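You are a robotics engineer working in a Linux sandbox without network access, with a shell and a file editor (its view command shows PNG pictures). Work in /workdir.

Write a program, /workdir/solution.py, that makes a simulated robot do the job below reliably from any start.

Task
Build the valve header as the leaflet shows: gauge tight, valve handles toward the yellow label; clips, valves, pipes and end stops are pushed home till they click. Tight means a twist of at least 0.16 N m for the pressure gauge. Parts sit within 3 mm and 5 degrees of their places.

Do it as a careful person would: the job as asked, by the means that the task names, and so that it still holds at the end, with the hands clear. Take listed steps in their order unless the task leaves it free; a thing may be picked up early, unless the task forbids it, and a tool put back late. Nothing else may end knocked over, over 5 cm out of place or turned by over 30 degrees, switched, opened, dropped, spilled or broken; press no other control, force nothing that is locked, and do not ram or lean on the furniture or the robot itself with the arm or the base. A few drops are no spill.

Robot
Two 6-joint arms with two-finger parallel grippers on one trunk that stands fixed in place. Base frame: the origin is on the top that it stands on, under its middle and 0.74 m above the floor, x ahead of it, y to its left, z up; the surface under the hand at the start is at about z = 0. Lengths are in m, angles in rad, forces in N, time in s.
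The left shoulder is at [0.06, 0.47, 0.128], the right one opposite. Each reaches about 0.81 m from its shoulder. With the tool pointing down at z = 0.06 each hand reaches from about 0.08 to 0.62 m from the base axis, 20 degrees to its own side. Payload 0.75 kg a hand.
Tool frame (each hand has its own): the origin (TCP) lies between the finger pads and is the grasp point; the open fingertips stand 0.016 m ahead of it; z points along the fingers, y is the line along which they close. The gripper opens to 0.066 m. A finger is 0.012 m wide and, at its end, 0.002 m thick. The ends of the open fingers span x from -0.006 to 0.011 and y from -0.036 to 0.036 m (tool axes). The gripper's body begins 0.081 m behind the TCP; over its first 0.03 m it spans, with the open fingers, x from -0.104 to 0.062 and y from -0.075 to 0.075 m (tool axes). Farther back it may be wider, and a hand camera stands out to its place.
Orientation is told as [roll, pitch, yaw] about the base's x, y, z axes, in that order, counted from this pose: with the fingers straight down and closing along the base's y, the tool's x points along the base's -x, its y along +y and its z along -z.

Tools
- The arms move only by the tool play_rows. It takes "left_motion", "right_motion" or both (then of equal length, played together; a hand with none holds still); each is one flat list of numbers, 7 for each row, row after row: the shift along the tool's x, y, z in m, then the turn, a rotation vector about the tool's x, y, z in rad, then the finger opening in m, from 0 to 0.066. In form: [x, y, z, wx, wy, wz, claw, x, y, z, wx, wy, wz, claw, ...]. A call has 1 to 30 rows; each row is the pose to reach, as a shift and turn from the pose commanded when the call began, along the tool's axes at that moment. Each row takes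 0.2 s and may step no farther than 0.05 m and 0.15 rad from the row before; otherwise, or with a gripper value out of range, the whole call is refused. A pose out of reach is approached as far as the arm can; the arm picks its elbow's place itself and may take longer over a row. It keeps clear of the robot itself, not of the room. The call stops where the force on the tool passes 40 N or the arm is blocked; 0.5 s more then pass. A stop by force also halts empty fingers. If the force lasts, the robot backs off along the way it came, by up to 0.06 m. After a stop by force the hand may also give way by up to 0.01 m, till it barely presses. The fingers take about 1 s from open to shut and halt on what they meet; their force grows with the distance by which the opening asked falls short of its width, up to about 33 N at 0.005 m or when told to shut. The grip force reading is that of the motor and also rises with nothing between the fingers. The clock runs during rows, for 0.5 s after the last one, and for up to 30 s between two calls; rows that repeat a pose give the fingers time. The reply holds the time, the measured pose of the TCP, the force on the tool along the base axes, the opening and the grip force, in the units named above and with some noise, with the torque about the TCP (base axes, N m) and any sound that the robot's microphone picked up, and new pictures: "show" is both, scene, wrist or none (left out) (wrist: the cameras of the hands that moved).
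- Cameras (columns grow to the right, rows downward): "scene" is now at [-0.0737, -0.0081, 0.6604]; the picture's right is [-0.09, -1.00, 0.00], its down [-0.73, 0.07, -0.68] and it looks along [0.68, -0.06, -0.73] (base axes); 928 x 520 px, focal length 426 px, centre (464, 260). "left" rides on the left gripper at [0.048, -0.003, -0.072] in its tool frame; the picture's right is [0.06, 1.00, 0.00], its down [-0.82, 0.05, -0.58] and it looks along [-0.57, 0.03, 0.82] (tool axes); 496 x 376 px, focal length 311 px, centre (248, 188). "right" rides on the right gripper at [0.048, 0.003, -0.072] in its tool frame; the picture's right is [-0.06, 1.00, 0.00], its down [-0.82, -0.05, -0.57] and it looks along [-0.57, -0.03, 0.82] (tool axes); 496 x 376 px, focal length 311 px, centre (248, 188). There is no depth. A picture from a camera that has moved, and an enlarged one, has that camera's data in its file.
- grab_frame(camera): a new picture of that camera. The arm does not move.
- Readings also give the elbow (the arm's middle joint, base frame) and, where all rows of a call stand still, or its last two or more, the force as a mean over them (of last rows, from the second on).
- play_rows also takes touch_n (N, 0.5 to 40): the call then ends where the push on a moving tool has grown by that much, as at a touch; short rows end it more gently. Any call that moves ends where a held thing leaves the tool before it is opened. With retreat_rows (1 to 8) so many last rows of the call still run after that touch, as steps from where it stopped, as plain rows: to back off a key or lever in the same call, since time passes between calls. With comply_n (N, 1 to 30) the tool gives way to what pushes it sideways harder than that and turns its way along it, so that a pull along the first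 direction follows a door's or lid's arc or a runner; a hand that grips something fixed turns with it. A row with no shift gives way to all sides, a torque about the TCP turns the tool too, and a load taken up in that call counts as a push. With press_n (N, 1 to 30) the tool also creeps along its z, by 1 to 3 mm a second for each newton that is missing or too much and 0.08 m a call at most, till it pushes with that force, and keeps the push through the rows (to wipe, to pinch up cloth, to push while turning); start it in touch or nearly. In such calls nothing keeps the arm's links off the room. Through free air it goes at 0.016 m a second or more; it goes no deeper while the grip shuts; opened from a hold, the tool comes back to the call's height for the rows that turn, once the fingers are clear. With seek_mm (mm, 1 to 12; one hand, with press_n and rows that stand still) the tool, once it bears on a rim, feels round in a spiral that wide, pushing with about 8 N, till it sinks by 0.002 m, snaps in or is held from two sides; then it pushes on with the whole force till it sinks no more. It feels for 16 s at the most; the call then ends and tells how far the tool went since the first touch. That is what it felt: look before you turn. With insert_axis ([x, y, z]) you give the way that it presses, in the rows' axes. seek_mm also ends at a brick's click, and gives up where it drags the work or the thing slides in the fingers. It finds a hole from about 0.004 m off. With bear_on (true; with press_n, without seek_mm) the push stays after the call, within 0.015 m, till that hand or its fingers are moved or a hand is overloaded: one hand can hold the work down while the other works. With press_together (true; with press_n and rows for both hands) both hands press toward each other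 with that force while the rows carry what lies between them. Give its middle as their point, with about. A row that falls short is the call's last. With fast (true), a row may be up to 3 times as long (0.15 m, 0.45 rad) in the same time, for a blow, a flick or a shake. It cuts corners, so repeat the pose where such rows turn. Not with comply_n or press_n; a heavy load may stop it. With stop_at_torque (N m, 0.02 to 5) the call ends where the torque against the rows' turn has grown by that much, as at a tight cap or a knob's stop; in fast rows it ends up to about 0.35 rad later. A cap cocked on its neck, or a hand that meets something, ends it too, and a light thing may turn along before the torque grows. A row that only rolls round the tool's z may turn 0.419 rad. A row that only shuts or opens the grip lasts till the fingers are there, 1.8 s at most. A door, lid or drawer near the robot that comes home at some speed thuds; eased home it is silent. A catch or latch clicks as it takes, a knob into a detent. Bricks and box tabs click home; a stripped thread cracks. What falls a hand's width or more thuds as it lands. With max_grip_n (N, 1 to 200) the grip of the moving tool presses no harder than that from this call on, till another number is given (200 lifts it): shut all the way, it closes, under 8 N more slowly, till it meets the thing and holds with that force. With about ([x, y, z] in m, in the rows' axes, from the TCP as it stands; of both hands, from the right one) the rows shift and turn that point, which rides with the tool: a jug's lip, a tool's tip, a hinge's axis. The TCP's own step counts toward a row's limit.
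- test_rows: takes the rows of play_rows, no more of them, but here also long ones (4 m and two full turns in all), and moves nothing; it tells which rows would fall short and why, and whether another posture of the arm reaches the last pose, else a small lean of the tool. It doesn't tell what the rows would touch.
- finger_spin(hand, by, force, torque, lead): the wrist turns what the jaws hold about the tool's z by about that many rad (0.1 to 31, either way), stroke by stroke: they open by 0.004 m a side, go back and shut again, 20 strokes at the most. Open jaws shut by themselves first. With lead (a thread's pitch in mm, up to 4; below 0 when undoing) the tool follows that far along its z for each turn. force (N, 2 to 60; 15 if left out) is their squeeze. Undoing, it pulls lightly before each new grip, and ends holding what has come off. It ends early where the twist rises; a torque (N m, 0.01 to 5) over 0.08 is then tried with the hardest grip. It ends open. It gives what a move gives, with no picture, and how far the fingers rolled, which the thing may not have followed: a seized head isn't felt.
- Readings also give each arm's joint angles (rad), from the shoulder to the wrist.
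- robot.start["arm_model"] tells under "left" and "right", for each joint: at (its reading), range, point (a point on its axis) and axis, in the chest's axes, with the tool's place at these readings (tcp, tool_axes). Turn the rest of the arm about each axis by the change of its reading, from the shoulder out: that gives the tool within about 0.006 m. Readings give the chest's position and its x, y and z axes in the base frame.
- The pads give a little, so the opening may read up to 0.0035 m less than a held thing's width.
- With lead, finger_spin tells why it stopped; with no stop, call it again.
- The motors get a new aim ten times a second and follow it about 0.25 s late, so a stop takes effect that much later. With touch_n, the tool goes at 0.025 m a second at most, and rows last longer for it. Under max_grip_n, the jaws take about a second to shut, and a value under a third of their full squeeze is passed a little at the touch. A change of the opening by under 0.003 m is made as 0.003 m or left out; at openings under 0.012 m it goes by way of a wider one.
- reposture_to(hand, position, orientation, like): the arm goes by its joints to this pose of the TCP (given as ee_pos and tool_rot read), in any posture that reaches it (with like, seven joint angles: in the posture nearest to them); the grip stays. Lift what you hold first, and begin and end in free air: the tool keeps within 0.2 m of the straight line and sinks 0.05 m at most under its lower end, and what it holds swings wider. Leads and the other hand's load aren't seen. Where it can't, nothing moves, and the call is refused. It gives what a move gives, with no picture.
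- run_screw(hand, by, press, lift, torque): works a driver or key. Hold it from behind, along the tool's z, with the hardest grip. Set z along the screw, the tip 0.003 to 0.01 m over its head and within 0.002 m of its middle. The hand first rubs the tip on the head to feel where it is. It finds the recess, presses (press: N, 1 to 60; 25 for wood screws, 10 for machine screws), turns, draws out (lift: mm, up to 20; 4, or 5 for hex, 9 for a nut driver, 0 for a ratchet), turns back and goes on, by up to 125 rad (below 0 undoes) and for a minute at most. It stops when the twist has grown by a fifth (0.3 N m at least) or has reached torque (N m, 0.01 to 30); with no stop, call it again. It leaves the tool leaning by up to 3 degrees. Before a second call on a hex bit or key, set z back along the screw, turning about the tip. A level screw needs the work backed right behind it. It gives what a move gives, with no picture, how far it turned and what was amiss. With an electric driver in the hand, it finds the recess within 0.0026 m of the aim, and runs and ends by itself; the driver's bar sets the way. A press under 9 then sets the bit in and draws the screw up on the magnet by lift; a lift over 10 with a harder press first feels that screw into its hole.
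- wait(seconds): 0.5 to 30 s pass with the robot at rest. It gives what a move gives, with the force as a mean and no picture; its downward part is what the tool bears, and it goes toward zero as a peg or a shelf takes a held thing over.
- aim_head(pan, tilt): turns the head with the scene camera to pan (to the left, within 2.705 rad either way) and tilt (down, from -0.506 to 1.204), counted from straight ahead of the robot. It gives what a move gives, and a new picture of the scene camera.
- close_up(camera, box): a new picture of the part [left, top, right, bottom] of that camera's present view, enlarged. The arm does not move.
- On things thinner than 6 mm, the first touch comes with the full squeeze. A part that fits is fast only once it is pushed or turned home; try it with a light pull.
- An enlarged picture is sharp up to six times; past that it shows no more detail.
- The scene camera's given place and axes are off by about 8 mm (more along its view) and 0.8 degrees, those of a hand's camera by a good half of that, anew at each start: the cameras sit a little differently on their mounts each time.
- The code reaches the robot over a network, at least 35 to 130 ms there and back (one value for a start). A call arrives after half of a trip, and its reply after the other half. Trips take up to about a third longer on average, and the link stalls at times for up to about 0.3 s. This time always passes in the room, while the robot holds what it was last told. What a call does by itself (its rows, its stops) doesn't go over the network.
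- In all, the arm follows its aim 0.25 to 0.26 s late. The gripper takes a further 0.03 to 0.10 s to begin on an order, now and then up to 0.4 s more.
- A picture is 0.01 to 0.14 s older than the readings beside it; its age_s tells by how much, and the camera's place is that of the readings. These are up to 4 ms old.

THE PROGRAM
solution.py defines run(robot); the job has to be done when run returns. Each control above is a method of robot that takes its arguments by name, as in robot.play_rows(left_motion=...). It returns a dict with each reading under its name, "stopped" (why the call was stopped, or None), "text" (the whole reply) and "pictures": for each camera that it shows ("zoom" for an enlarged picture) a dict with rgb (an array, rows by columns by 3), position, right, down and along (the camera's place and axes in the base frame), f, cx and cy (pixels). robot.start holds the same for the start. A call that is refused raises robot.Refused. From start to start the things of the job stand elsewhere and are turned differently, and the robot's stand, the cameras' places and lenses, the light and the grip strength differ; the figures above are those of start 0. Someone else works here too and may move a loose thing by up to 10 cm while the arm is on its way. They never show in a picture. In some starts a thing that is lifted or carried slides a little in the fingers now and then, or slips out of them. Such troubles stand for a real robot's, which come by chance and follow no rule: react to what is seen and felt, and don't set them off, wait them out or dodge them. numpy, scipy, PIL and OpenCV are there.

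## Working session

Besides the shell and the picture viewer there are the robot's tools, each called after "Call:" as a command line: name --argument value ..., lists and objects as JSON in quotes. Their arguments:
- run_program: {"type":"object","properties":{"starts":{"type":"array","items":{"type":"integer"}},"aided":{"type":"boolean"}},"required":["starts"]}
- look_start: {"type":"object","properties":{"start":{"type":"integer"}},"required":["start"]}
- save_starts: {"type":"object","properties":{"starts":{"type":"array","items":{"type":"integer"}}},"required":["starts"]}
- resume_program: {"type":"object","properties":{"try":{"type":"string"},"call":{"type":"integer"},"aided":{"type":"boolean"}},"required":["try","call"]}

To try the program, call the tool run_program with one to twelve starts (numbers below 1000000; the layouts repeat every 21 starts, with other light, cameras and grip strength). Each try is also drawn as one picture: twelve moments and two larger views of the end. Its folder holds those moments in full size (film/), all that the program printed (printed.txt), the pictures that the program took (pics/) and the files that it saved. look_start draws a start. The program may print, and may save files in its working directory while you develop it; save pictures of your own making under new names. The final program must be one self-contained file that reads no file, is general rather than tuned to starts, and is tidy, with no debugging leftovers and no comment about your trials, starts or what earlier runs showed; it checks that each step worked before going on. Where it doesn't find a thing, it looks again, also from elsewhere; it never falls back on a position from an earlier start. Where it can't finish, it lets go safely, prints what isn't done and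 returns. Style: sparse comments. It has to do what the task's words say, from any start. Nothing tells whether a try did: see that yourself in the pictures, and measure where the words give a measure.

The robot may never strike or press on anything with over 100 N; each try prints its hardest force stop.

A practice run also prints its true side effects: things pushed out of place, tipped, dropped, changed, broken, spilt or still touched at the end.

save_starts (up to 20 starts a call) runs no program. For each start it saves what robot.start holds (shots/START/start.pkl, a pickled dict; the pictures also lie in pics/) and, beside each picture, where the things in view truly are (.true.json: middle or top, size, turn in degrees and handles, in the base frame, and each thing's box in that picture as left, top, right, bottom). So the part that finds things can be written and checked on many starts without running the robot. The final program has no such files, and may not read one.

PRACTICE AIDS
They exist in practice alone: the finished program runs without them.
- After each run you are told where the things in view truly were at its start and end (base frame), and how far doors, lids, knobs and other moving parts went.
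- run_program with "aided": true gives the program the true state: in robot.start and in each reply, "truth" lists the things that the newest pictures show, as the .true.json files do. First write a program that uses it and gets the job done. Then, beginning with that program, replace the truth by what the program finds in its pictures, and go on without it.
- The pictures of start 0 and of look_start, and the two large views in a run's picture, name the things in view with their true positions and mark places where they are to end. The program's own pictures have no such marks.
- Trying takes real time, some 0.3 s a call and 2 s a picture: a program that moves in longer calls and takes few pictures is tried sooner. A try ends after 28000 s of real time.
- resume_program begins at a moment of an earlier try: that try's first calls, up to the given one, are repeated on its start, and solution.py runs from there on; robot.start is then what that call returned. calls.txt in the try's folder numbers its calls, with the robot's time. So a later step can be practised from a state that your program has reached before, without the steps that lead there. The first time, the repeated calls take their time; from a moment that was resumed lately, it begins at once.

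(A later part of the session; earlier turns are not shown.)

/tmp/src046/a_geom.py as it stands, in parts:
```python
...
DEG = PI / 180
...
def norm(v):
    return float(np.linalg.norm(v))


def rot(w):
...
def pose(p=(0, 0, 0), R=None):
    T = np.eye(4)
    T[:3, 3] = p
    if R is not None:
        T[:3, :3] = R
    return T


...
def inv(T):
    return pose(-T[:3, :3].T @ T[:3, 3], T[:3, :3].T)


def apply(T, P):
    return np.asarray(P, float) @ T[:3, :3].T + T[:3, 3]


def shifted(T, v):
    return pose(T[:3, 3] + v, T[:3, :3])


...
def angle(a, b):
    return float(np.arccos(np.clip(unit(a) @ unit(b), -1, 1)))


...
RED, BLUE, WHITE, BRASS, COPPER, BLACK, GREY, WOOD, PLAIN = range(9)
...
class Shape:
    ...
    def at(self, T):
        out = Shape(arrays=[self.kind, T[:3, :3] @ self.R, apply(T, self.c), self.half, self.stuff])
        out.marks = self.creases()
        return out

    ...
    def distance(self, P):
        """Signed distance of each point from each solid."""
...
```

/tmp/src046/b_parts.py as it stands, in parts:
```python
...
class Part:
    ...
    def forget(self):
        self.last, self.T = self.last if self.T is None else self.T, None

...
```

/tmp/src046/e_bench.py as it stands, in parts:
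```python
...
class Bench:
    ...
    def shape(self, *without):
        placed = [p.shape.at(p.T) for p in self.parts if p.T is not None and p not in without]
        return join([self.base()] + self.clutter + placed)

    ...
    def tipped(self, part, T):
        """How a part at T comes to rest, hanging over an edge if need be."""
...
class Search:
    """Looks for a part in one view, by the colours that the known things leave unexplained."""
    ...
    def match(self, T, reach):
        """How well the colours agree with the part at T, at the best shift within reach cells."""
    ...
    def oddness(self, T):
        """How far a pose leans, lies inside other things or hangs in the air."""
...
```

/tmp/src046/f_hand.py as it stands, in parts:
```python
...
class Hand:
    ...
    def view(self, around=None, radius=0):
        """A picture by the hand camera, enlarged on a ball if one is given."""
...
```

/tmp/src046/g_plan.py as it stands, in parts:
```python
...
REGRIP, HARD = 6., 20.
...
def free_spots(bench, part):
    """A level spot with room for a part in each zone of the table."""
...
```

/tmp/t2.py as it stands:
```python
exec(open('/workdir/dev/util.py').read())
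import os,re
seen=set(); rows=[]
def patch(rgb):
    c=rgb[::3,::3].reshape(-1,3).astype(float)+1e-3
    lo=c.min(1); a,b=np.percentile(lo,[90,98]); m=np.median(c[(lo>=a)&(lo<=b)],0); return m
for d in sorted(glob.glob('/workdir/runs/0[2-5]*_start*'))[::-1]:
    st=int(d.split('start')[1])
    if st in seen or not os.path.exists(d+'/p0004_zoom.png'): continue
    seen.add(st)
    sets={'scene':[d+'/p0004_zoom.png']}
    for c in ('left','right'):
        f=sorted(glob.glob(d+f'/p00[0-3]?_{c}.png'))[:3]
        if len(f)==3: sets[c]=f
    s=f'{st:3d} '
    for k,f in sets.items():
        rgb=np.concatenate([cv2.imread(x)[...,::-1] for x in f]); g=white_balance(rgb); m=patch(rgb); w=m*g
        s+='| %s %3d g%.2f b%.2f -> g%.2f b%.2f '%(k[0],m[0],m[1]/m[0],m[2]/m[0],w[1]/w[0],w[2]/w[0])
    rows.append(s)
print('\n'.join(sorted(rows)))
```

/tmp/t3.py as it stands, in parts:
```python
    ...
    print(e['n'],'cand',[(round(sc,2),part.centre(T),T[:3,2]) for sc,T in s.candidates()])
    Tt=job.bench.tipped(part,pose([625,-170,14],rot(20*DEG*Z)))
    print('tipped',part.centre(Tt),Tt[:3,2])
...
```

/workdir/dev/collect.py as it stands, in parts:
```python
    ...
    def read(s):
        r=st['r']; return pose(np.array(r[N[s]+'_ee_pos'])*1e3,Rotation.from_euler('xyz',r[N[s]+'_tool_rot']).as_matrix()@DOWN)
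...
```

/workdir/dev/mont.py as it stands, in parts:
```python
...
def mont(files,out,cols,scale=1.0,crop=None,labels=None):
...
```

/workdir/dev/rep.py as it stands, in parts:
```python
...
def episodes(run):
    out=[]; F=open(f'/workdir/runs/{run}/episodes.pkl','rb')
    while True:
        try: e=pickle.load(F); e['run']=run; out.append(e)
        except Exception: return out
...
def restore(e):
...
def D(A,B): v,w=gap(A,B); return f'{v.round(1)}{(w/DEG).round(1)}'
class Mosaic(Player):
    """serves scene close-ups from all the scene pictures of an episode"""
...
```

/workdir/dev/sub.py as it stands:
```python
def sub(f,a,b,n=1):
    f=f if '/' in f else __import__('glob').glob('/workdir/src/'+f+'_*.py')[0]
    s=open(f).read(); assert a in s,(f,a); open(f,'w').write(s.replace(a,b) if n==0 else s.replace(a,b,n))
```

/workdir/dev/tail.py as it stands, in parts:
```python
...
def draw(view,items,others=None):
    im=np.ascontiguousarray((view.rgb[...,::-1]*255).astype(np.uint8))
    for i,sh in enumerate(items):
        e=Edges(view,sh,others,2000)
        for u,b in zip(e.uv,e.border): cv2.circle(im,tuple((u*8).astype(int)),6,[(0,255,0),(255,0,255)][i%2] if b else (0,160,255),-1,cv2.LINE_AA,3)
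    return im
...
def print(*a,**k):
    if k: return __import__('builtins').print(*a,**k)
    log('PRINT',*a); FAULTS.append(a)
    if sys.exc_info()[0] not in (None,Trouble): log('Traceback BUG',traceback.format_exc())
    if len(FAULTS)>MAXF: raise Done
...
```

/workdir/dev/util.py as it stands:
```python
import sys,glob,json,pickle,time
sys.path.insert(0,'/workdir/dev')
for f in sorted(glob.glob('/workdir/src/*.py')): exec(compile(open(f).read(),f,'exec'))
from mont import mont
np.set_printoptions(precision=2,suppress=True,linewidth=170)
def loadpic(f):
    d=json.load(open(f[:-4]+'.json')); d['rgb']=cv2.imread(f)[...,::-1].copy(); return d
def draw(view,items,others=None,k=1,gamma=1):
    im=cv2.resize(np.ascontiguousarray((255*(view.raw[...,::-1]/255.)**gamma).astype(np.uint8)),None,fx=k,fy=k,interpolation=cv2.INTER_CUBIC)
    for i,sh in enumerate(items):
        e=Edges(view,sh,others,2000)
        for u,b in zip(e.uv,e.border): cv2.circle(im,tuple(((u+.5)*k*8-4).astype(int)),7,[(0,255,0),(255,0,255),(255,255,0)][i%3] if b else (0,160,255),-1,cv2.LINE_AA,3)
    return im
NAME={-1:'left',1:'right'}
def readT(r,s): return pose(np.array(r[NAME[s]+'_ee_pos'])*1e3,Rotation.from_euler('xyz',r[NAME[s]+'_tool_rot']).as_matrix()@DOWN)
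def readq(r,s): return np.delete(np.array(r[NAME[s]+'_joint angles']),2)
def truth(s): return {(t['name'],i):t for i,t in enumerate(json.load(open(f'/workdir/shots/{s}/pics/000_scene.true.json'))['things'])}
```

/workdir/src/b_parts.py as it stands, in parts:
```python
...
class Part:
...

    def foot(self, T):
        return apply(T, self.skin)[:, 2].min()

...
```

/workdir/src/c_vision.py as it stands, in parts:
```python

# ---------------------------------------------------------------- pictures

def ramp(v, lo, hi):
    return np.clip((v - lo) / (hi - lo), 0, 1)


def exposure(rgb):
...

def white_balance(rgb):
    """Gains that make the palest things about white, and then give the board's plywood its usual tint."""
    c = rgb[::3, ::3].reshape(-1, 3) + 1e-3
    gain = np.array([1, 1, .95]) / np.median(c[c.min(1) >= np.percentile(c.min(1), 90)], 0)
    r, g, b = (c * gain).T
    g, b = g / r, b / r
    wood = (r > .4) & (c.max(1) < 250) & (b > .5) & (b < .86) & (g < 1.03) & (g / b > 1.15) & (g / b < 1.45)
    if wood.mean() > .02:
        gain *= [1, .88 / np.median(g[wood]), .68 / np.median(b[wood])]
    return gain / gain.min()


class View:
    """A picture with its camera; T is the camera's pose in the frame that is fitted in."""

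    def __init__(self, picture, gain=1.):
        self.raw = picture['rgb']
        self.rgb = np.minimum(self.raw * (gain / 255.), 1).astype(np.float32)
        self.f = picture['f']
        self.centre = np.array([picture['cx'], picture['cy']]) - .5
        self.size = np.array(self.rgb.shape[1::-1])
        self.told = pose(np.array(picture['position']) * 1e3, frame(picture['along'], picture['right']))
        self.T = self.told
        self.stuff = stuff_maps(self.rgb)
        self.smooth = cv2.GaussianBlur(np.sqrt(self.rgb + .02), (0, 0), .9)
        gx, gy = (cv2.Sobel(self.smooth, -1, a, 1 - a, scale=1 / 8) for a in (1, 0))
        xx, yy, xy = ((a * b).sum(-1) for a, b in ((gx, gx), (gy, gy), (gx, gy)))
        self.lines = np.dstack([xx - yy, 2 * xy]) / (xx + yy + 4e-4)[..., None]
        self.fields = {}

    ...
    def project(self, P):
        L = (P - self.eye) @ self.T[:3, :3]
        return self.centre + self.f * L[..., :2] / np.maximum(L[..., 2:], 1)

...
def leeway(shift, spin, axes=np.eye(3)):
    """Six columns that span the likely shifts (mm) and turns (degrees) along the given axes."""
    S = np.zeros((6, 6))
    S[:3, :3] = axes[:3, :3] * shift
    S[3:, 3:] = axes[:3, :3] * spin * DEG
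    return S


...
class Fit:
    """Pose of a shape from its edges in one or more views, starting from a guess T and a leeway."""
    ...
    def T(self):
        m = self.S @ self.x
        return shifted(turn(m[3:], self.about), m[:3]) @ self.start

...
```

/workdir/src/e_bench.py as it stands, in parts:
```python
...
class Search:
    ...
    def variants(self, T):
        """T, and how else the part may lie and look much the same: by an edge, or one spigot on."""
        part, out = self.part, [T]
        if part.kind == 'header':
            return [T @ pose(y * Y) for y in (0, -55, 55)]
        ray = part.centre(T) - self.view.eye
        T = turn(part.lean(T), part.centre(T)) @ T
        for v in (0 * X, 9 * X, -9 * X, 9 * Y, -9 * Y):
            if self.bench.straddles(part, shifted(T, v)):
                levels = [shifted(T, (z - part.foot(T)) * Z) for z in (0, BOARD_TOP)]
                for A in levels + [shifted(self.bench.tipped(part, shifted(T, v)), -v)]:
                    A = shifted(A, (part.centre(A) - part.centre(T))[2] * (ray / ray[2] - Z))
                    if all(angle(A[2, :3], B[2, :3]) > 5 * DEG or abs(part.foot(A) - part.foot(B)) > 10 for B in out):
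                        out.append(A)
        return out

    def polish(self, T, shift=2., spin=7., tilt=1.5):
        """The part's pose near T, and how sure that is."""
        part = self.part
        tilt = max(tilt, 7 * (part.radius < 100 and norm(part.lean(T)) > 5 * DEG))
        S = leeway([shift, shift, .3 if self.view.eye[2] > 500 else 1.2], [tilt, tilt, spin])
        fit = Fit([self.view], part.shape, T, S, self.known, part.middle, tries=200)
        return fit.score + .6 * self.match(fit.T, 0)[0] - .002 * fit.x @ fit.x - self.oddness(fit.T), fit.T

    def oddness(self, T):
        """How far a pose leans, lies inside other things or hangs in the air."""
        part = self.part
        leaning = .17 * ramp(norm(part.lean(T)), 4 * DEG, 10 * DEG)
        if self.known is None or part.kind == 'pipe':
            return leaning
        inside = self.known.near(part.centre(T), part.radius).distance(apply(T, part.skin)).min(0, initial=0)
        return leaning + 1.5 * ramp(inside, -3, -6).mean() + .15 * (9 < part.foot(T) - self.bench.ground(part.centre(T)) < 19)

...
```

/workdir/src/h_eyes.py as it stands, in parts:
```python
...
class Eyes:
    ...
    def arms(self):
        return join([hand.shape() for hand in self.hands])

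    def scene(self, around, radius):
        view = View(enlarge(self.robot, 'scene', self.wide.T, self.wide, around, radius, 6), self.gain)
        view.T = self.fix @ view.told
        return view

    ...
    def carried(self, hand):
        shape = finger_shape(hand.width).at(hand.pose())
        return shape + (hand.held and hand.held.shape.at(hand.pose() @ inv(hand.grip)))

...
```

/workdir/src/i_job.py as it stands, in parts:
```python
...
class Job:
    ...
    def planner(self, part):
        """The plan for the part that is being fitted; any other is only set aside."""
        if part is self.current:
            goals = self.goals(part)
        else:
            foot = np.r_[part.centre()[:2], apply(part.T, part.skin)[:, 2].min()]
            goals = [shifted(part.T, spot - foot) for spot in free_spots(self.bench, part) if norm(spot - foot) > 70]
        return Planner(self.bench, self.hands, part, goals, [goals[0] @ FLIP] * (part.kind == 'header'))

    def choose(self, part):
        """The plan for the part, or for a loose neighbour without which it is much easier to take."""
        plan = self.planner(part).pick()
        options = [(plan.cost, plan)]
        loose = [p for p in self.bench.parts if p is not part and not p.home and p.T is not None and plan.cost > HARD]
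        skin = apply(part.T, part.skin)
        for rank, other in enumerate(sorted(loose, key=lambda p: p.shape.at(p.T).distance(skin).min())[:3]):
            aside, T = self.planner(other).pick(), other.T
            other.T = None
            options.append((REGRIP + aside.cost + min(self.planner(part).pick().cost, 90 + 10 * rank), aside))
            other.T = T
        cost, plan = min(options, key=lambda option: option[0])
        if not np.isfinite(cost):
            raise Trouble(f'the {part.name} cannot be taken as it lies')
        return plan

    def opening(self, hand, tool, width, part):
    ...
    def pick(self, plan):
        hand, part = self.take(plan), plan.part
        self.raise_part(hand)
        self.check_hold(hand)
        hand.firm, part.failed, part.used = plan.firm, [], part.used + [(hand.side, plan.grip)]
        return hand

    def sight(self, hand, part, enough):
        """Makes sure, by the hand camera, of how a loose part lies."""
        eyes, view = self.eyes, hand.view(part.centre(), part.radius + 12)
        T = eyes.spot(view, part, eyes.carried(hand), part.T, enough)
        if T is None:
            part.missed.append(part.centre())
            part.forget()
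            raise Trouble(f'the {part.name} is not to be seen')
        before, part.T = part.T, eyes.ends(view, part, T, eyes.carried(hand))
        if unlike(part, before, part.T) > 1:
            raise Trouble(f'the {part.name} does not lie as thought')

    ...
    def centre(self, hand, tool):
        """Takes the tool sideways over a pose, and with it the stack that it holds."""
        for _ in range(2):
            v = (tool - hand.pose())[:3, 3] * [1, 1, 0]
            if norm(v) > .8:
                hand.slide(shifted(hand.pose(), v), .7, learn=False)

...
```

View /workdir/view/m.png

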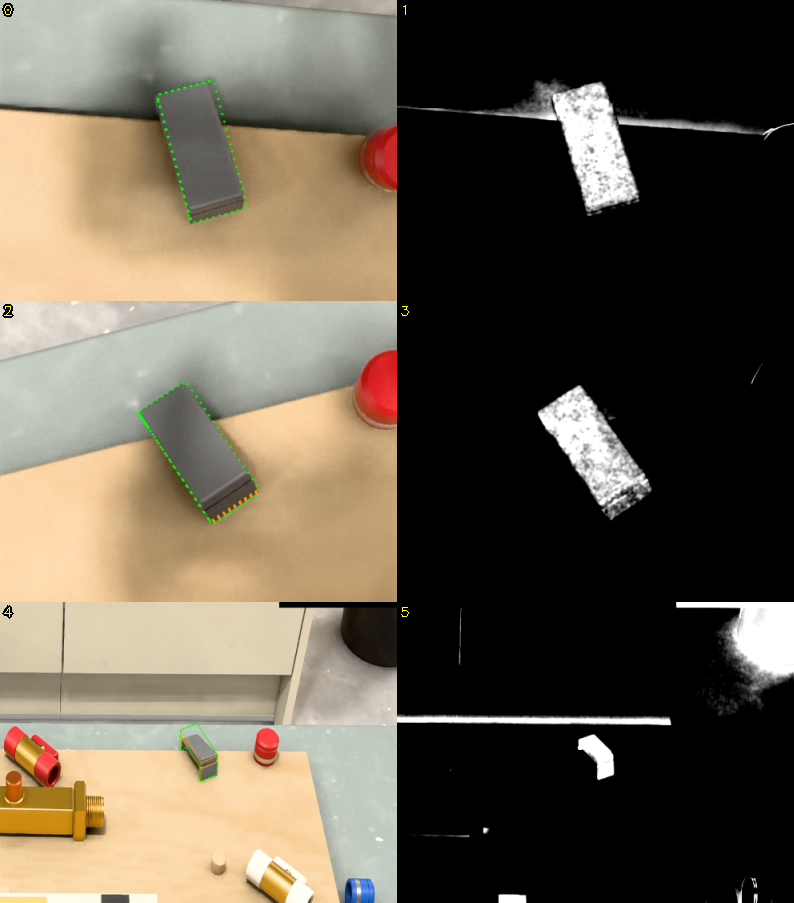

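```bash
cd /workdir; sed -i 's/pose(\[625,-170,14\]/pose([631,-170,14]/; s/^    print(e\[.n.\],.cand.*/    pol=s.polish; s.polish=lambda T,*a:(lambda r:(print("    ",part.centre(T),T[:3,2],"->",round(r[0],2),part.centre(r[1]),r[1][:3,2]),r)[1])(pol(T,*a)); print(e["n"]); s.candidates()/' /tmp/t3.py; python3 /tmp/t3.py
```

```text
142
     [ 631.3  -170.39   20.5 ] [ 0.  0. -1.] -> 0.47 [ 630.3  -170.93   20.42] [ 0. -0. -1.]
     [ 631.43 -171.09    6.5 ] [ 0.  0. -1.] -> 0.11 [ 631.22 -170.76    6.58] [-0.  0. -1.]
     [ 631.17 -168.72   26.  ] [0. 0. 1.] -> 0.46 [ 629.74 -170.79   26.07] [ 0. -0.  1.]
     [ 631.29 -169.33   12.  ] [0. 0. 1.] -> 0.47 [ 631.2  -170.31   11.97] [-0. -0.  1.]
     [ 631.23 -169.04   18.8 ] [0.32 0.08 0.94] -> 0.32 [ 630.57 -169.89   18.84] [0.32 0.08 0.94]
     [ 640.39 -167.71   36.8 ] [ 0.5  -0.87  0.  ] -> 0.35 [ 640.45 -169.36   36.77] [ 0.35 -0.94  0.01]
     [ 641.09 -168.29   22.8 ] [ 0.5  -0.87  0.  ] -> 0.31 [ 641.54 -169.08   22.8 ] [ 0.34 -0.94  0.01]
     [ 640.53 -167.83   34.02] [ 0.39 -0.86 -0.34] -> -0.01 [ 640.5  -167.32   33.91] [ 0.43 -0.9   0.01]
     [ 623.37 -174.06   36.8 ] [ 0.26 -0.97  0.  ] -> 0.41 [ 625.23 -174.92   36.77] [ 0.34 -0.94  0.01]
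     [ 632.27 -163.1    23.8 ] [ 0.71 -0.71  0.  ] -> 0.19 [ 632.2  -164.35   23.87] [ 0.68 -0.74 -0.  ]
tipped [ 631.   -170.     27.21] [ 0.11 -0.08  0.99]
 true: fit 0.15 match 0.43 x2 1.9 odd 0.01 [ 633.9  -169.28   27.18] [ 0.07 -0.03  1.  ] expl 1.124341583230379
 true: fit 0.17 match 0.45 x2 0.8 odd 0.05 [ 629.45 -170.41   26.95] [ 0.07 -0.07  0.99] expl 2.0329082011533903
196
     [ 626.1  -170.48   20.5 ] [ 0.  0. -1.] -> 0.5 [ 625.89 -170.85   20.77] [ 0.    0.01 -1.  ]
     [ 628.32 -170.04    6.5 ] [ 0.  0. -1.] -> 0.19 [ 629.28 -169.52    6.94] [ 0.    0.01 -1.  ]
     [ 626.6  -171.01   26.  ] [0. 0. 1.] -> 0.48 [ 626.28 -170.88   26.37] [-0. -0.  1.]
     [ 628.9  -170.59   12.  ] [0. 0. 1.] -> 0.4 [ 626.76 -171.13   11.93] [-0. -0.  1.]
     [ 626.88 -170.96   24.28] [ 0.2  -0.12  0.97] -> 0.39 [ 625.99 -170.75   24.23] [0.1  0.01 0.99]
     [ 627.78 -170.79   18.8 ] [0.32 0.08 0.94] -> 0.4 [ 629.27 -169.74   18.72] [0.31 0.11 0.94]
     [ 631.76 -171.72   36.8 ] [ 0.26 -0.97  0.  ] -> 0.41 [ 632.35 -171.49   36.87] [ 0.34 -0.94 -0.01]
     [ 634.48 -171.33   22.8 ] [ 0.26 -0.97  0.  ] -> 0.42 [ 635.78 -170.33   22.93] [ 0.34 -0.94 -0.  ]
     [ 630.52 -165.84   36.8 ] [-0.26  0.97  0.  ] -> 0.36 [ 630.61 -166.39   36.83] [-0.33  0.94  0.  ]
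     [ 625.21 -171.95   23.8 ] [ 0.26 -0.97  0.  ] -> 0.34 [ 626.67 -173.49   23.9 ] [ 0.35 -0.94 -0.01]
     [ 625.21 -171.95   23.8 ] [-0.5   0.87  0.  ] -> 0.24 [ 624.72 -168.49   23.76] [-0.34  0.94 -0.01]
tipped [ 631.   -170.     27.21] [ 0.11 -0.08  0.99]
 true: fit 0.26 match 0.44 x2 4.9 odd 0.00 [ 626.04 -170.9    27.34] [ 0.05 -0.01  1.  ] expl 3.265898144951178
 true: fit 0.19 match 0.42 x2 4.1 odd 0.15 [ 629.05 -169.86   27.28] [0.16 0.04 0.99] expl 1.7647853002351033
59
     [ 620.84 -168.03   26.  ] [0. 0. 1.] -> 0.37 [ 623.64 -165.94   26.05] [0.01 0.   1.  ]
     [ 636.15 -171.6    12.  ] [0. 0. 1.] -> 0.33 [ 628.26 -171.22   11.82] [-0.01 -0.    1.  ]
     [ 621.18 -169.74   23.8 ] [ 0.5  -0.87  0.  ] -> 0.33 [ 623.05 -167.48   23.83] [ 0.54 -0.84  0.  ]
     [ 636.45 -173.33    9.8 ] [ 0.5  -0.87  0.  ] -> 0.32 [ 635.31 -174.14    9.78] [ 0.61 -0.79  0.  ]
     [ 628.88 -173.88   20.5 ] [ 0.  0. -1.] -> 0.28 [ 628.37 -170.55   20.47] [ 0.02  0.01 -1.  ]
     [ 644.24 -177.54    6.5 ] [ 0.  0. -1.] -> 0.07 [ 645.66 -175.33    6.52] [-0.01  0.   -1.  ]
     [ 631.49 -170.96   23.8 ] [-0.5   0.87  0.  ] -> 0.31 [ 629.89 -171.95   23.77] [-0.61  0.79 -0.  ]
     [ 620.85 -166.65   26.  ] [0. 0. 1.] -> 0.19 [ 621.6  -164.84   26.01] [0. 0. 1.]
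tipped [ 631.   -170.     27.21] [ 0.11 -0.08  0.99]
 true: fit 0.20 match 0.40 x2 6.9 odd 0.06 [ 624.61 -169.57   26.44] [0.1  0.   0.99] expl 1.5567051398238805
 true: fit 0.26 match 0.42 x2 12.9 odd 0.13 [ 623.3  -164.9    26.13] [ 0.15 -0.02  0.99] expl 3.1209655766822215
```

View /workdir/view/m.png

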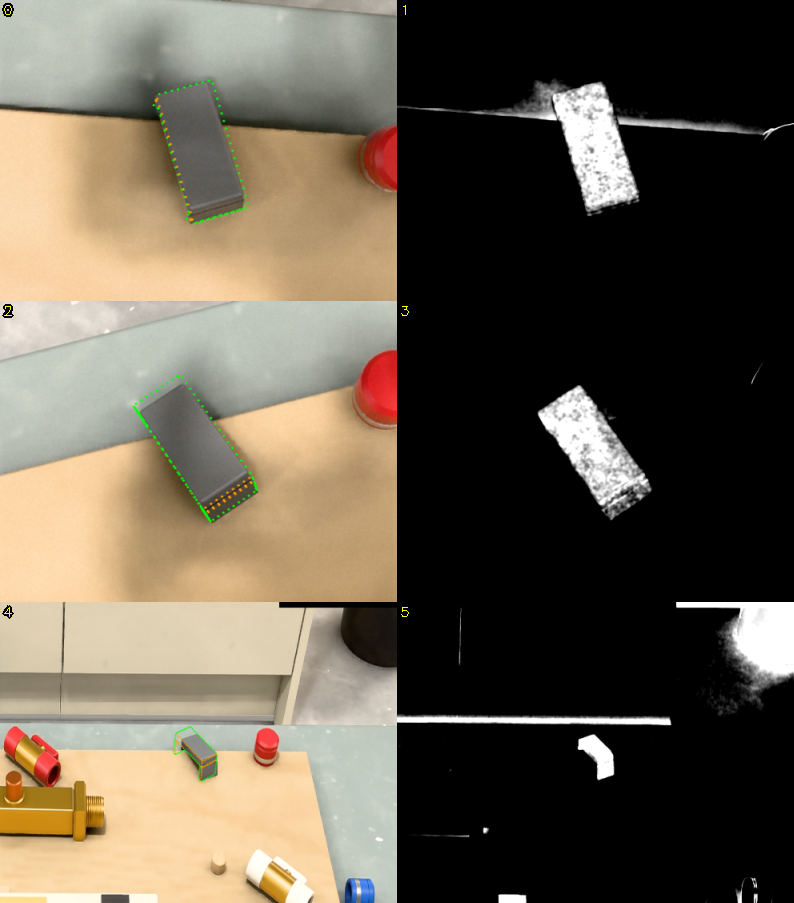

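```bash
cd /workdir; cat > /tmp/t3.py <<'E'
exec(open('/workdir/dev/rep.py').read())
run='047_start88'
ims=[]
for n,f in ((142,'p0142_zoom.png'),(196,'p0196_zoom.png'),(56,None)):
    e=[x for x in episodes(run) if x['n']>=n and x['name'] in('inspect','survey')][0]
    job,a,k=restore(e)
    part=job.bench['second clip']
    if f:
        hand=a[2]; T0=a[1][0]; view=hand.view(part.centre(T0),part.radius+25); hidden=job.eyes.carried(hand)
    else:
        job.robot=job.eyes.robot=Mosaic(e,dict(f=job.eyes.wide.f,centre=job.eyes.wide.centre)); view=job.eyes.scene(np.array([626,-170,20.]),part.radius+25); hidden=job.eyes.arms(); T0=pose([626,-170,8])
    s=Search(view,job.bench,part,hidden,part.centre(T0))
    Tt=pose([624,-171,7],rot(20*DEG*Z)@rot(19*DEG*Y))
    print(part.centre(Tt), 'board',apply(inv(job.bench.board),part.centre(Tt)))
    for _ in range(3):
        fit=Fit([view],part.shape,Tt,leeway([4,4,3],[6,6,7]),s.known,part.middle,tries=600)
        print(' true: fit %.2f match %.2f x2 %.1f odd %.2f'%(fit.score,s.match(fit.T,0)[0],fit.x@fit.x,s.oddness(fit.T)),part.centre(fit.T),fit.T[:3,2],'expl %.1f'%fit.explained, 'tipped',D(fit.T,job.bench.tipped(part,fit.T)))
    uv=view.project(part.centre(fit.T)).astype(int); k=2 if f else 4; r=110 if f else 55
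    ims+= [draw(view,[part.shape.at(fit.T)],k=k)[(uv[1]-r)*k:(uv[1]+r)*k,(uv[0]-r)*k:(uv[0]+r)*k]]
mont(ims,'/workdir/view/m.png',3,1)
E
python3 /tmp/t3.py
```

```text
[ 627.67 -169.66   18.35] board [ 209.24 -225.07    4.35]
 true: fit 0.22 match 0.48 x2 1.8 odd 0.17 [ 630.6  -170.5    15.98] [0.38 0.11 0.92] expl 3.8 tipped [ 3.2  2.4 10.4][ 11.7 -16.   -0. ]
 true: fit 0.23 match 0.49 x2 1.1 odd 0.17 [ 630.39 -170.56   16.15] [0.33 0.09 0.94] expl 3.9 tipped [ 2.6  2.3 10.3][ 11.5 -12.5  -0. ]
 true: fit 0.22 match 0.49 x2 2.9 odd 0.17 [ 630.87 -170.38   15.69] [0.42 0.13 0.9 ] expl 3.9 tipped [ 3.7  2.6 10.4][ 12.9 -18.5   0. ]
[ 627.67 -169.66   18.35] board [ 209.24 -225.07    4.35]
 true: fit 0.29 match 0.49 x2 0.3 odd 0.17 [ 629.52 -169.65   17.49] [0.3  0.1  0.95] expl 6.1 tipped [2.3 2.3 9.6][ 11.5 -11.5  -0. ]
 true: fit 0.29 match 0.49 x2 0.3 odd 0.17 [ 629.53 -169.64   17.41] [0.3  0.1  0.95] expl 6.1 tipped [2.3 2.3 9.7][ 11.5 -11.5  -0. ]
 true: fit 0.29 match 0.49 x2 0.3 odd 0.17 [ 629.53 -169.64   17.44] [0.3  0.1  0.95] expl 6.1 tipped [2.3 2.3 9.6][ 11.5 -11.5   0. ]
[ 627.67 -169.66   18.35] board [ 209.24 -225.07    4.35]
 true: fit 0.47 match 0.55 x2 0.1 odd 0.17 [ 628.46 -169.85   18.11] [0.32 0.1  0.94] expl 6.3 tipped [-0.2  6.7 10.1][34.2  1.8 -3.2]
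 true: fit 0.48 match 0.55 x2 0.1 odd 0.17 [ 628.47 -169.86   18.09] [0.32 0.1  0.94] expl 6.3 tipped [-0.2  6.7 10.2][34.2  1.7 -3.2]
 true: fit 0.47 match 0.55 x2 0.1 odd 0.17 [ 628.46 -169.85   18.12] [0.32 0.1  0.94] expl 6.3 tipped [-0.2  6.7 10.1][34.2  1.8 -3.2]
```

View /workdir/view/m.png

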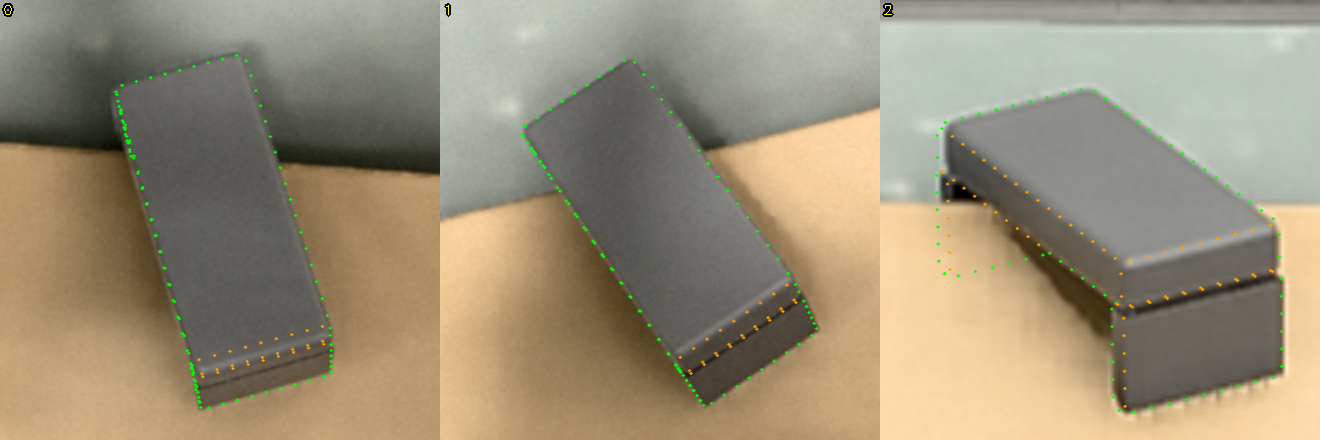

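```bash
cd /workdir; cat > /tmp/e.py <<'E'
exec(open('dev/sub.py').read())
sub('e',"for v in (0 * X, 9 * X, -9 * X, 9 * Y, -9 * Y):","for v in [0 * X] + [by * way for by in (9, -9, 18, -18) for way in (X, Y)]:")
sub('e',"- self.oddness(fit.T), fit.T","- self.oddness(fit.T, T), fit.T")
sub('e','''    def oddness(self, T):
        """How far a pose leans, lies inside other things or hangs in the air."""
        part = self.part
        leaning = .17 * ramp(norm(part.lean(T)), 4 * DEG, 10 * DEG)
''','''    def oddness(self, T, guess):
        """How far a pose leans, above all unexpectedly, lies inside other things or hangs in the air."""
        part, lean = self.part, norm(self.part.lean(T))
        leaning = [.06, .11] @ ramp(np.array([lean, min(lean, angle(T[2, :3], guess[2, :3]))]), 4 * DEG, 10 * DEG)
''')
sub('i','''        loose = [p for p in self.bench.parts if p is not part and not p.home and p.T is not None and plan.cost > HARD]
        skin = apply(part.T, part.skin)
        for rank, other in enumerate(sorted(loose, key=lambda p: p.shape.at(p.T).distance(skin).min())[:3]):
            aside, T = self.planner(other).pick(), other.T
            other.T = None
            options.append((REGRIP + aside.cost + min(self.planner(part).pick().cost, 90 + 10 * rank), aside))
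            other.T = T
        cost, plan = min(options, key=lambda option: option[0])
        if not np.isfinite(cost):
            raise''','''        loose = [p for p in self.bench.parts if p is not part and not p.home and p.T is not None and plan.cost > HARD]
        apart = lambda p: p.shape.at(p.T).distance(apply(part.T, part.skin)).min()
        for other in sorted(loose, key=apart)[:3]:
            aside, T = self.planner(other).pick(), other.T
            anyway = 90 + apart(other) if apart(other) < 70 else np.inf
            other.T = None
            options.append((REGRIP + aside.cost + min(self.planner(part).pick().cost, anyway), aside))
            other.T = T
        cost, plan = min(options, key=lambda option: option[0])
        if not np.isfinite(cost):
            part.doubt()
            raise''')
sub('i','''            part.missed.append(part.centre())
            part.forget()
''','''            part.doubt()
''')
sub('b','''    def foot(self, T):''','''    def doubt(self):
        """Forgets the pose; from now on only a sure sighting counts at this place."""
        self.missed.append(self.centre())
        self.forget()

    def foot(self, T):''')
sub('i','''            goals = [shifted(part.T, spot - foot) for spot in free_spots(self.bench, part) if norm(spot - foot) > 70]
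''','''            away = lambda spot: norm(spot - foot) > 70 and (self.current.T is None or norm(spot - self.current.centre()) > 130)
            goals = [shifted(part.T, spot - foot) for spot in free_spots(self.bench, part) if away(spot)]
''')
E
python3 /tmp/e.py; grep -n "current" src/*.py; cat dev/layout.py | head -50; ls dev
```

```text
src/i_job.py:18:        self.current = None
src/i_job.py:61:        if part is self.current:
src/i_job.py:65:            away = lambda spot: norm(spot - foot) > 70 and (self.current.T is None or norm(spot - self.current.centre()) > 130)
src/i_job.py:461:        self.current, fault = self.bench[name], False
src/i_job.py:467:                if step(self.current):
src/i_job.py:476:        self.current = None
exec(open("/workdir/dev/util.py").read())
class FakeRobot:
    def __init__(s,st): s.start=pickle.load(open(f'/workdir/shots/{st}/start.pkl','rb'))
def alltruth(st):
    out={}
    for k in (st,st+21):
        if k<40:
            for c in ('scene','left','right'):
                for t in json.load(open(f'/workdir/shots/{k}/pics/000_{c}.true.json'))['things']:
                    out[t['name'],round(t['centre'][0],2) if 'clip' in t['name'] else 0,round(t['centre'][1],1) if 'clip' in t['name'] else 0]=t
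    return list(out.values())
def bench_of(st):
    b=Bench(); tr=alltruth(st); get=lambda n:[t for t in tr if n in t['name']]
    C=lambda t:np.array(t['centre'])*1e3
    my=C(get('header mount')[0])[1]; M=b.board=b.mount=pose([425,my,14]); t=get('leaflet')[0]
    b.clutter=[TRAY.at(M@pose([-125,445,-14])),LEAFLET.at(pose(C(t)*[1,1,0],rot(Z*(t['yaw']-90)*DEG)))]
    clips=get('clip')
    for p in b.parts:
        t=clips.pop() if p.kind=='clip' and clips else ([x for x in get(p.kind) if (p.colour or '') in x['name'] and (p.kind!='header' or 'brass' in x['name'])]+[None])[0]
        if t is None or (p.kind=='clip' and 'clip' not in t['name']): print('missing',st,p.name); continue
        yaw,tilt=t['yaw']*DEG,t['tilt']*DEG; R=rot(Z*yaw)
        if p.kind=='header': R=rot(Z*(yaw-PI/2)); mid=[0,-9,8.5]
        elif p.kind=='clip': R=rot(Z*(yaw+PI/2)); mid=[0,0,9.5]
        elif p.kind=='pipe': mid=[0,0,42.5]
        elif p.kind=='stop': R=R@rot(X*tilt); mid=[0,0,11]
        elif p.kind=='gauge': mid=[0,0,35]; R=frame(heading(yaw-PI/2),-Z) if t['tilt']>45 else rot(Z*(yaw-PI/2))
        else:
            mid=[6.6,0,31]; R=rot(Z*(yaw-PI/2))
            if t['tilt']>45:
                a=heading(yaw+PI/2); a=a*np.sin(tilt)+Z*abs(np.cos(tilt))*np.sign(a[0]); R=frame(a,heading(yaw)-.29*Z)
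        p.T=pose(C(t)-R@mid,R)
        if p.kind!='pipe': p.T=b.settled(p,p.T,-Z)
    return b
def make_job(st):
    job=Job(FakeRobot(st)); job.bench=job.eyes.bench=bench_of(st)
    for h in job.hands: h.q=h.solve(park_pose(h.side))[0]
    return job
if __name__=='__main__':
  for st in map(int,sys.argv[1:]):
    job=make_job(st); b=job.bench; line=f'{st} my{b.mount[1,3]:.0f}'; t0=time.time()
    for n in ORDER[:int(__import__('os').environ.get('N',13))]:
        main=p=job.current=b[n]; gs=job.goals(p); line+=' |'+(n[0]+n.split()[-1][0] if ' ' in n else n[:2]); done=False
        try:
            if p.T is None: raise Trouble('?')
            main=p
            for k in range(9):
                P=job.choose(main); p=P.part; h,G,w,firm=P.hand,P.grip,P.width,P.firm; pl=job.planner(p)
                if k==0: line+=f' {P.cost:.0f}:'
                if p is not main: line+='<'+p.name+'>'
                h.q=route(h,h.solve(p.T@G@pose(-BACK*Z))[0],b.shape(),w+SPARE)[-1]
F
L
S
base0.py
bias.pkl
bias.py
ch2.sh
chain.py
collect.py
fb.py
fin.py
full.py
geo.py
geo2.py
geo3.py
geo4.py
geo5.py
hp.py
hq.py
land.py
layout.py
mont.py
moves.py
names.py
plot.py
rep.py
sp.py
st.py
sub.py
t.py
t2.py
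t3.py
tail.py
taps.py
util.py
x.py
```

```bash
cd /workdir; cat > /tmp/e.py <<'E'
exec(open('dev/sub.py').read())
sub('i','''            away = lambda spot: norm(spot - foot) > 70 and (self.current.T is None or norm(spot - self.current.centre()) > 130)
            goals = [shifted(part.T, spot - foot) for spot in free_spots(self.bench, part) if away(spot)]
''','''            wanted = foot if self.current is None or self.current.T is None else self.current.centre()
            spots = [spot for spot in free_spots(self.bench, part) if norm(spot - foot) > 70 and norm(spot - wanted) > 130]
            goals = [shifted(part.T, spot - foot) for spot in spots]
''')
E
python3 /tmp/e.py; cat dev/fb.py dev/sp.py; ls -d runs/04[3-7]* | tr '\n' ' '
```

```text
exec(open('/workdir/dev/rep.py').read())
ims=[]
for run in sys.argv[1:]:
    e=episodes(run)[0]; job,a,k=restore(e); job.eyes.robot=Mosaic(e); t0=time.time(); sc={}
    def insp(part,T,f=job.eyes.inspect):
        LAST.clear(); r=f(part,T); sc.setdefault(part.name,[]).append(round(float(max(LAST+[0])),2)); return r
    LAST=[]; pol=Search.polish
    def p2(s,*a,**k): r=pol(s,*a,**k); LAST.append(r[0]); return r
    Search.polish=p2; job.eyes.inspect=insp
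    job.eyes.find_bench(); Search.polish=pol
    th=alltruth(int(run.split('start')[1])); off=job.bench.mount[:3,3]*[1,1,0]-np.array([t for t in th if 'mount' in t['name']][0]['centre'])*[1e3,1e3,0]
    line=f'{run} {time.time()-t0:.0f}s'
    for p in job.bench.parts:
        if p.kind=='pipe' and p.T is not None: continue
        t=tr_of(th,p); line+=f' | {p.name[0]}{p.kind[:2]} {sc.get(p.name)}'
        if p.T is None: line+=' LOST'
        elif t:
            d=norm((p.centre()-off-np.array(t['centre'])*1e3)[:2])
            if d>8 or p.kind=='clip': line+=f' d{d:.0f}'
            if p.kind=='clip': line+=f" t{t['tilt']}/{np.degrees(np.arccos(p.T[2,2])):.0f}"
    print(line,flush=True)
    ims.append(draw(job.eyes.wide,[job.bench.shape()],k=2)[330:830,300:1500])
mont(ims,'/tmp/m%s.png'%sys.argv[1][-2:],2,.7)
exec(open('/workdir/dev/hp.py').read().split("if __name__")[0])
n=bad=0; ex=[]
for d in sorted(d for p in sys.argv[1:] for d in glob.glob('/workdir/runs/'+p+'*')):
    run=os.path.basename(d); cnt={}
    for e in episodes(run):
        if e['name']!='spot': continue
        job,a,k=restore(e); part=a[1]; key=(part.name,tuple((part.centre(a[3])//30).astype(int))); cnt[key]=cnt.get(key,0)+1
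        if cnt[key]>4: continue
        T=job.eyes.spot(*a); t=tr_of(things(e),part,a[3]); n+=1
        if T is None: print(run,e['n'],part.name,'NONE',t and np.array(t['centre'])*1e3-part.centre(a[3])); continue
        if t is None: continue
        dz=apply(T,CEN[part.kind])[2]-t['centre'][2]*1e3; tilt=np.arccos(T[2,2])/DEG
        if unlike(part,T,a[3])>1 or abs(dz)>5 or min(abs(tilt-t['tilt']),abs(180-tilt-t['tilt']))>5: print(run,e['n'],part.name,'unlike %.1f dz %.1f tilt %.0f true %d'%(unlike(part,T,a[3]),dz,tilt,t['tilt']),flush=True)
print(n)
runs/043_start54 runs/043_start55 runs/043_start56 runs/043_start57 runs/043_start58 runs/043_start59 runs/043_start61 runs/043_start62 runs/044_start62 runs/045_start62 runs/046_start64 runs/046_start67 runs/046_start68 runs/046_start73 runs/046_start75 runs/046_start77 runs/046_start78 runs/046_start79 runs/047_start63 runs/047_start65 runs/047_start66 runs/047_start83 runs/047_start88 runs/047_start96 runs/047_start98 runs/047_start99 
```

```bash
cd /workdir; (python3 dev/fb.py 047_start88 047_start98 046_start77 047_start65 047_start63 047_start66 047_start83 047_start96 > /tmp/o1 2>&1 & python3 dev/fb.py 043_start56 046_start67 047_start99 046_start64 046_start68 046_start73 046_start75 046_start78 046_start79 > /tmp/o2 2>&1; wait); cat /tmp/o1 /tmp/o2 | sed 's/ | [bwr]\(va\|st\) \[0\.[7-9][0-9]*\]\( d[0-9]*\)\?//g' | cut -c1-250
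```

```text
047_start88 20s | hhe [0.75] | wva [0.63] d12 | gga [0.66] | fcl [0.74] d8 t18/19 | scl [0.58] d1 t0/1 | wst [0.59]
047_start98 17s | hhe [0.83] | gga [0.8] | fcl [0.78] d18 t19/1 | scl [0.71] d5 t0/0 | wst [0.69]
046_start77 17s | hhe [0.84] | gga [0.83] | fcl [0.83] d16 t19/0 | scl [0.73] d2 t0/1 | bst [1.03]
Traceback (most recent call last):
  File "/workdir/dev/fb.py", line 10, in <module>
    job.eyes.find_bench(); Search.polish=pol
    ~~~~~~~~~~~~~~~~~~~^^
  File "/workdir/src/h_eyes.py", line 44, in find_bench
    raise Trouble('the mount is not to be seen')
Trouble: the mount is not to be seen
043_start56 17s | hhe [0.89] | gga [0.85] | fcl [0.85] d16 t19/0 | scl [0.88] d2 t0/1 | bst [1.02]
046_start67 19s | hhe [0.81] | wva [0.69] | gga [0.72] | fcl [0.75] d0 t18/19 | scl [0.6] d1 t0/1 | wst [0.64]
047_start99 15s | hhe [0.86] | gga [0.81] | fcl [0.76] d1 t0/0 | scl [0.77] d1 t0/0 | bst [1.02] | wst [0.69]
046_start64 16s | hhe [0.84] | bva [0.65] | gga [0.81] d14 | fcl [0.87] d6 t0/1 | scl [0.8] d10 t0/1 | bst [1.04] d10
046_start68 18s | hhe [0.83] d8 | gga [0.89] | fcl [0.7] d2 t0/1 | scl [0.56] d5 t0/0 | wst [0.67] | rst [1.0]
046_start73 17s | hhe [0.83] | gga [0.69] | fcl [0.74] d1 t0/0 | scl [0.63] d1 t0/1 | bst [0.0, 0.88]
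046_start75 17s | hhe [0.84] | gga [0.88] d8 | fcl [0.84] d5 t0/0 | scl [0.73] d3 t0/1 | wst [0.6]
046_start78 17s | hhe [0.82] | wva [0.68] | gga [0.67] | fcl [0.65] d0 t0/0 | scl [0.64] d2 t0/0 | bst [0.0, 0.0] LOST
046_start79 19s | hhe [0.84] | gga [0.69] | fcl [0.69] d1 t0/1 | scl [0.63] d2 t0/0
```

```bash
cd /workdir; cat > /tmp/t4.py <<'E'
exec(open('/workdir/dev/rep.py').read())
ims=[]
for run in ('047_start65','052_start1061','052_start1057'):
    d=f'/workdir/runs/{run}/'
    zoom=cv2.imread(d+'p0004_zoom.png')[...,::-1]; g=white_balance(zoom); print(g)
    f=sorted(glob.glob(d+'pics/*scene.json'))[0]; P=loadpic(f[:-5]+'.png') if os.path.exists(f[:-5]+'.png') else None
    print(f,P and P['along'])
    v=View(dict(P,rgb=cv2.imread(d+'p0003_scene.png')[...,::-1].copy()),g)
    ims+=[(v.rgb[150:400,200:750,::-1]*255).astype(np.uint8),cv2.cvtColor((v.stuff[WHITE][150:400,200:750]*255).astype(np.uint8),cv2.COLOR_GRAY2BGR)]
mont(ims,'/workdir/view/m.png',2,1)
E
python3 /tmp/t4.py; ls runs/047_start65/pics | head -5
```

```text
[1.   1.24 1.44]
/workdir/runs/047_start65/pics/000_scene.json [0.7217, 0.1512, -0.6755]
[1.09 1.06 1.  ]
/workdir/runs/052_start1061/pics/000_scene.json [0.5495, 0.131, -0.8252]
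[1.   1.07 1.23]
/workdir/runs/052_start1057/pics/000_scene.json [0.7155, 0.0983, -0.6916]
000_left.json
000_left.png
000_right.json
000_right.png
000_scene.json
```

View /workdir/view/m.png

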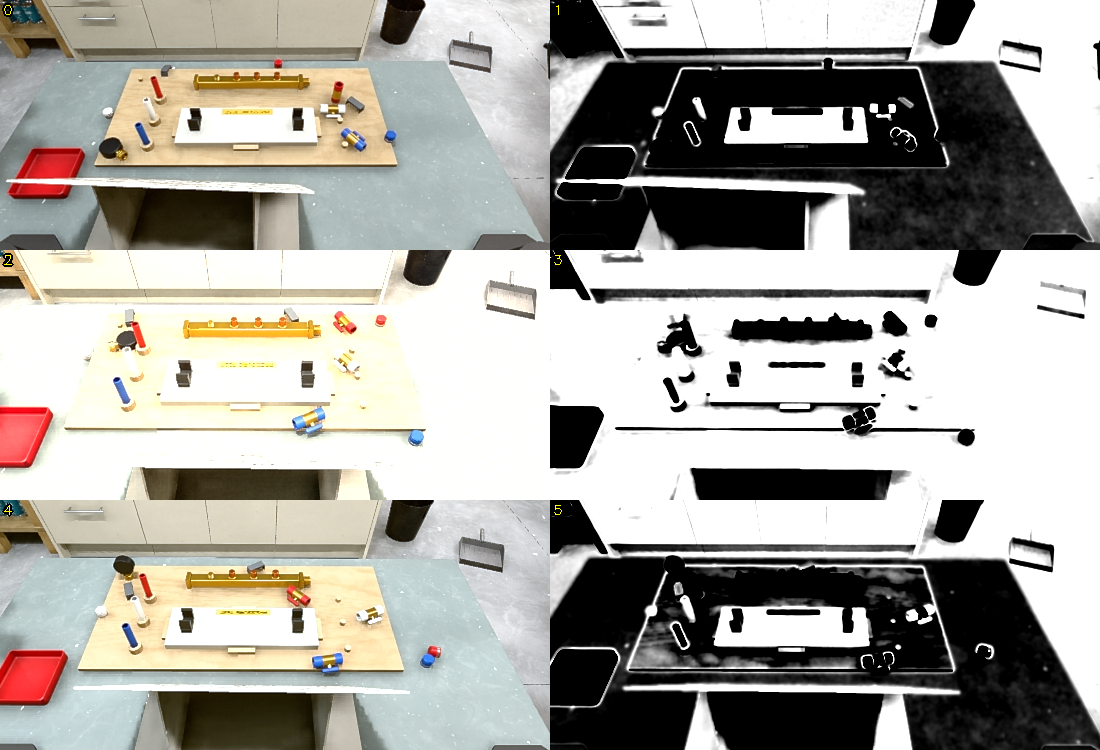

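```bash
cd /workdir; cat > /tmp/e.py <<'E'
exec(open('dev/sub.py').read())
s=open('src/c_vision.py').read()
a=s.index('def white_balance'); b=s.index('class View')
s=s[:a]+'''def white_balance(rgb):
    """Gains that make the palest things about white, and then give the board's plywood its usual tint, at most fully bright."""
    c = rgb[::3, ::3].reshape(-1, 3) / 255 + 1e-5
    gain = np.array([1, 1, .95]) / np.median(c[c.min(1) >= np.percentile(c.min(1), 90)], 0)
    r, g, b = (c * gain).T
    g, b = g / r, b / r
    wood = (r > .4) & (b > .5) & (b < .86) & (g < 1.03) & (g / b > 1.15) & (g / b < 1.45)
    sound = wood & (c.max(1) < CLIPPED)
    if sound.mean() < .02:
        return gain / gain.min()
    gain *= PLYWOOD / [1, np.median(g[sound]), np.median(b[sound])]
    return gain / max(gain.min(), np.percentile(c[wood, 2], 70) * gain[2] / PLYWOOD[2])


def developed(raw, gain):
    """The picture in true colours; glaring plywood is restored from its blue."""
    rgb = raw * np.float32(gain / 255)
    glare = (raw > 255 * CLIPPED) & (rgb[..., 2:] < 1.09 * PLYWOOD[2])
    return np.minimum(np.maximum(rgb, glare * rgb[..., 2:] * np.float32(PLYWOOD / PLYWOOD[2])), 1)


'''+s[b:]
s=s.replace("np.minimum(self.raw * (gain / 255.), 1).astype(np.float32)","developed(self.raw, gain)")
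s=s.replace('''pictures

def ramp''','''pictures

PLYWOOD, CLIPPED = np.array([1, .88, .68]), .98


def ramp''')
open('src/c_vision.py','w').write(s)
E
python3 /tmp/e.py; sed -i "s/('047_start65','052_start1061','052_start1057')/('052_start1061','052_start1059')/; s/v.stuff\[WHITE\]\[150:400,200:750\]\*255).astype(np.uint8),cv2.COLOR_GRAY2BGR)/v.stuff[WHITE][150:400,200:750]*255).astype(np.uint8),cv2.COLOR_GRAY2BGR),(np.dstack([v.stuff[k] for k in (GREY,BRASS,BLACK)])[150:400,200:750]*255).astype(np.uint8)/; s/m.png',2,1/m.png',3,.9/" /tmp/t4.py; python3 /tmp/t4.py; sed -i 's/w\[1\]\/w\[0\],w\[2\]\/w\[0\])/w[1]\/w[0],g.min())/' /tmp/t2.py; python3 /tmp/t2.py | grep -E "b0\.[0-9]+ (\||$)" | cut -c1-120
```

```text
[0.86 0.84 0.79]
/workdir/runs/052_start1061/pics/000_scene.json [0.5495, 0.131, -0.8252]
[0.95 0.99 0.99]
/workdir/runs/052_start1059/pics/000_scene.json [0.5827, 0.061, -0.8104]
 46 | s 255 g1.00 b1.00 -> g1.00 b1.00 | l 236 g0.98 b0.94 -> g0.98 b1.00 | r 254 g1.00 b1.00 -> g0.99 b0.99 
 52 | s 241 g0.99 b0.95 -> g1.00 b1.00 | l 239 g0.97 b0.92 -> g0.99 b1.00 | r 252 g1.00 b0.94 -> g1.00 b0.99 
 60 | s 255 g1.00 b1.00 -> g0.99 b0.98 | l 254 g0.95 b0.85 -> g1.00 b1.00 | r 230 g0.94 b0.84 -> g1.00 b1.00 
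 62 | s 243 g1.05 b1.05 -> g0.96 b0.99 | l 255 g1.00 b1.00 -> g0.96 b0.89 | r 254 g1.00 b0.94 -> g1.03 b1.00 
 78 | s 255 g0.98 b0.91 -> g1.04 b1.00 | l 254 g0.98 b0.91 -> g1.02 b0.94 | r 247 g0.94 b0.85 -> g1.00 b1.00 
 88 | s 255 g0.98 b0.92 -> g1.01 b1.00 | l 245 g1.00 b0.96 -> g0.98 b1.00 | r 254 g0.96 b0.89 -> g1.01 b0.95 
 98 | s 255 g1.00 b1.00 -> g0.96 b0.96 | l 209 g1.03 b1.01 -> g0.99 b1.00 | r 209 g1.05 b1.04 -> g0.98 b1.00 
1059 | s 255 g1.00 b0.99 -> g1.04 b0.95 
1061 | s 255 g1.00 b1.00 -> g0.97 b0.79 
```

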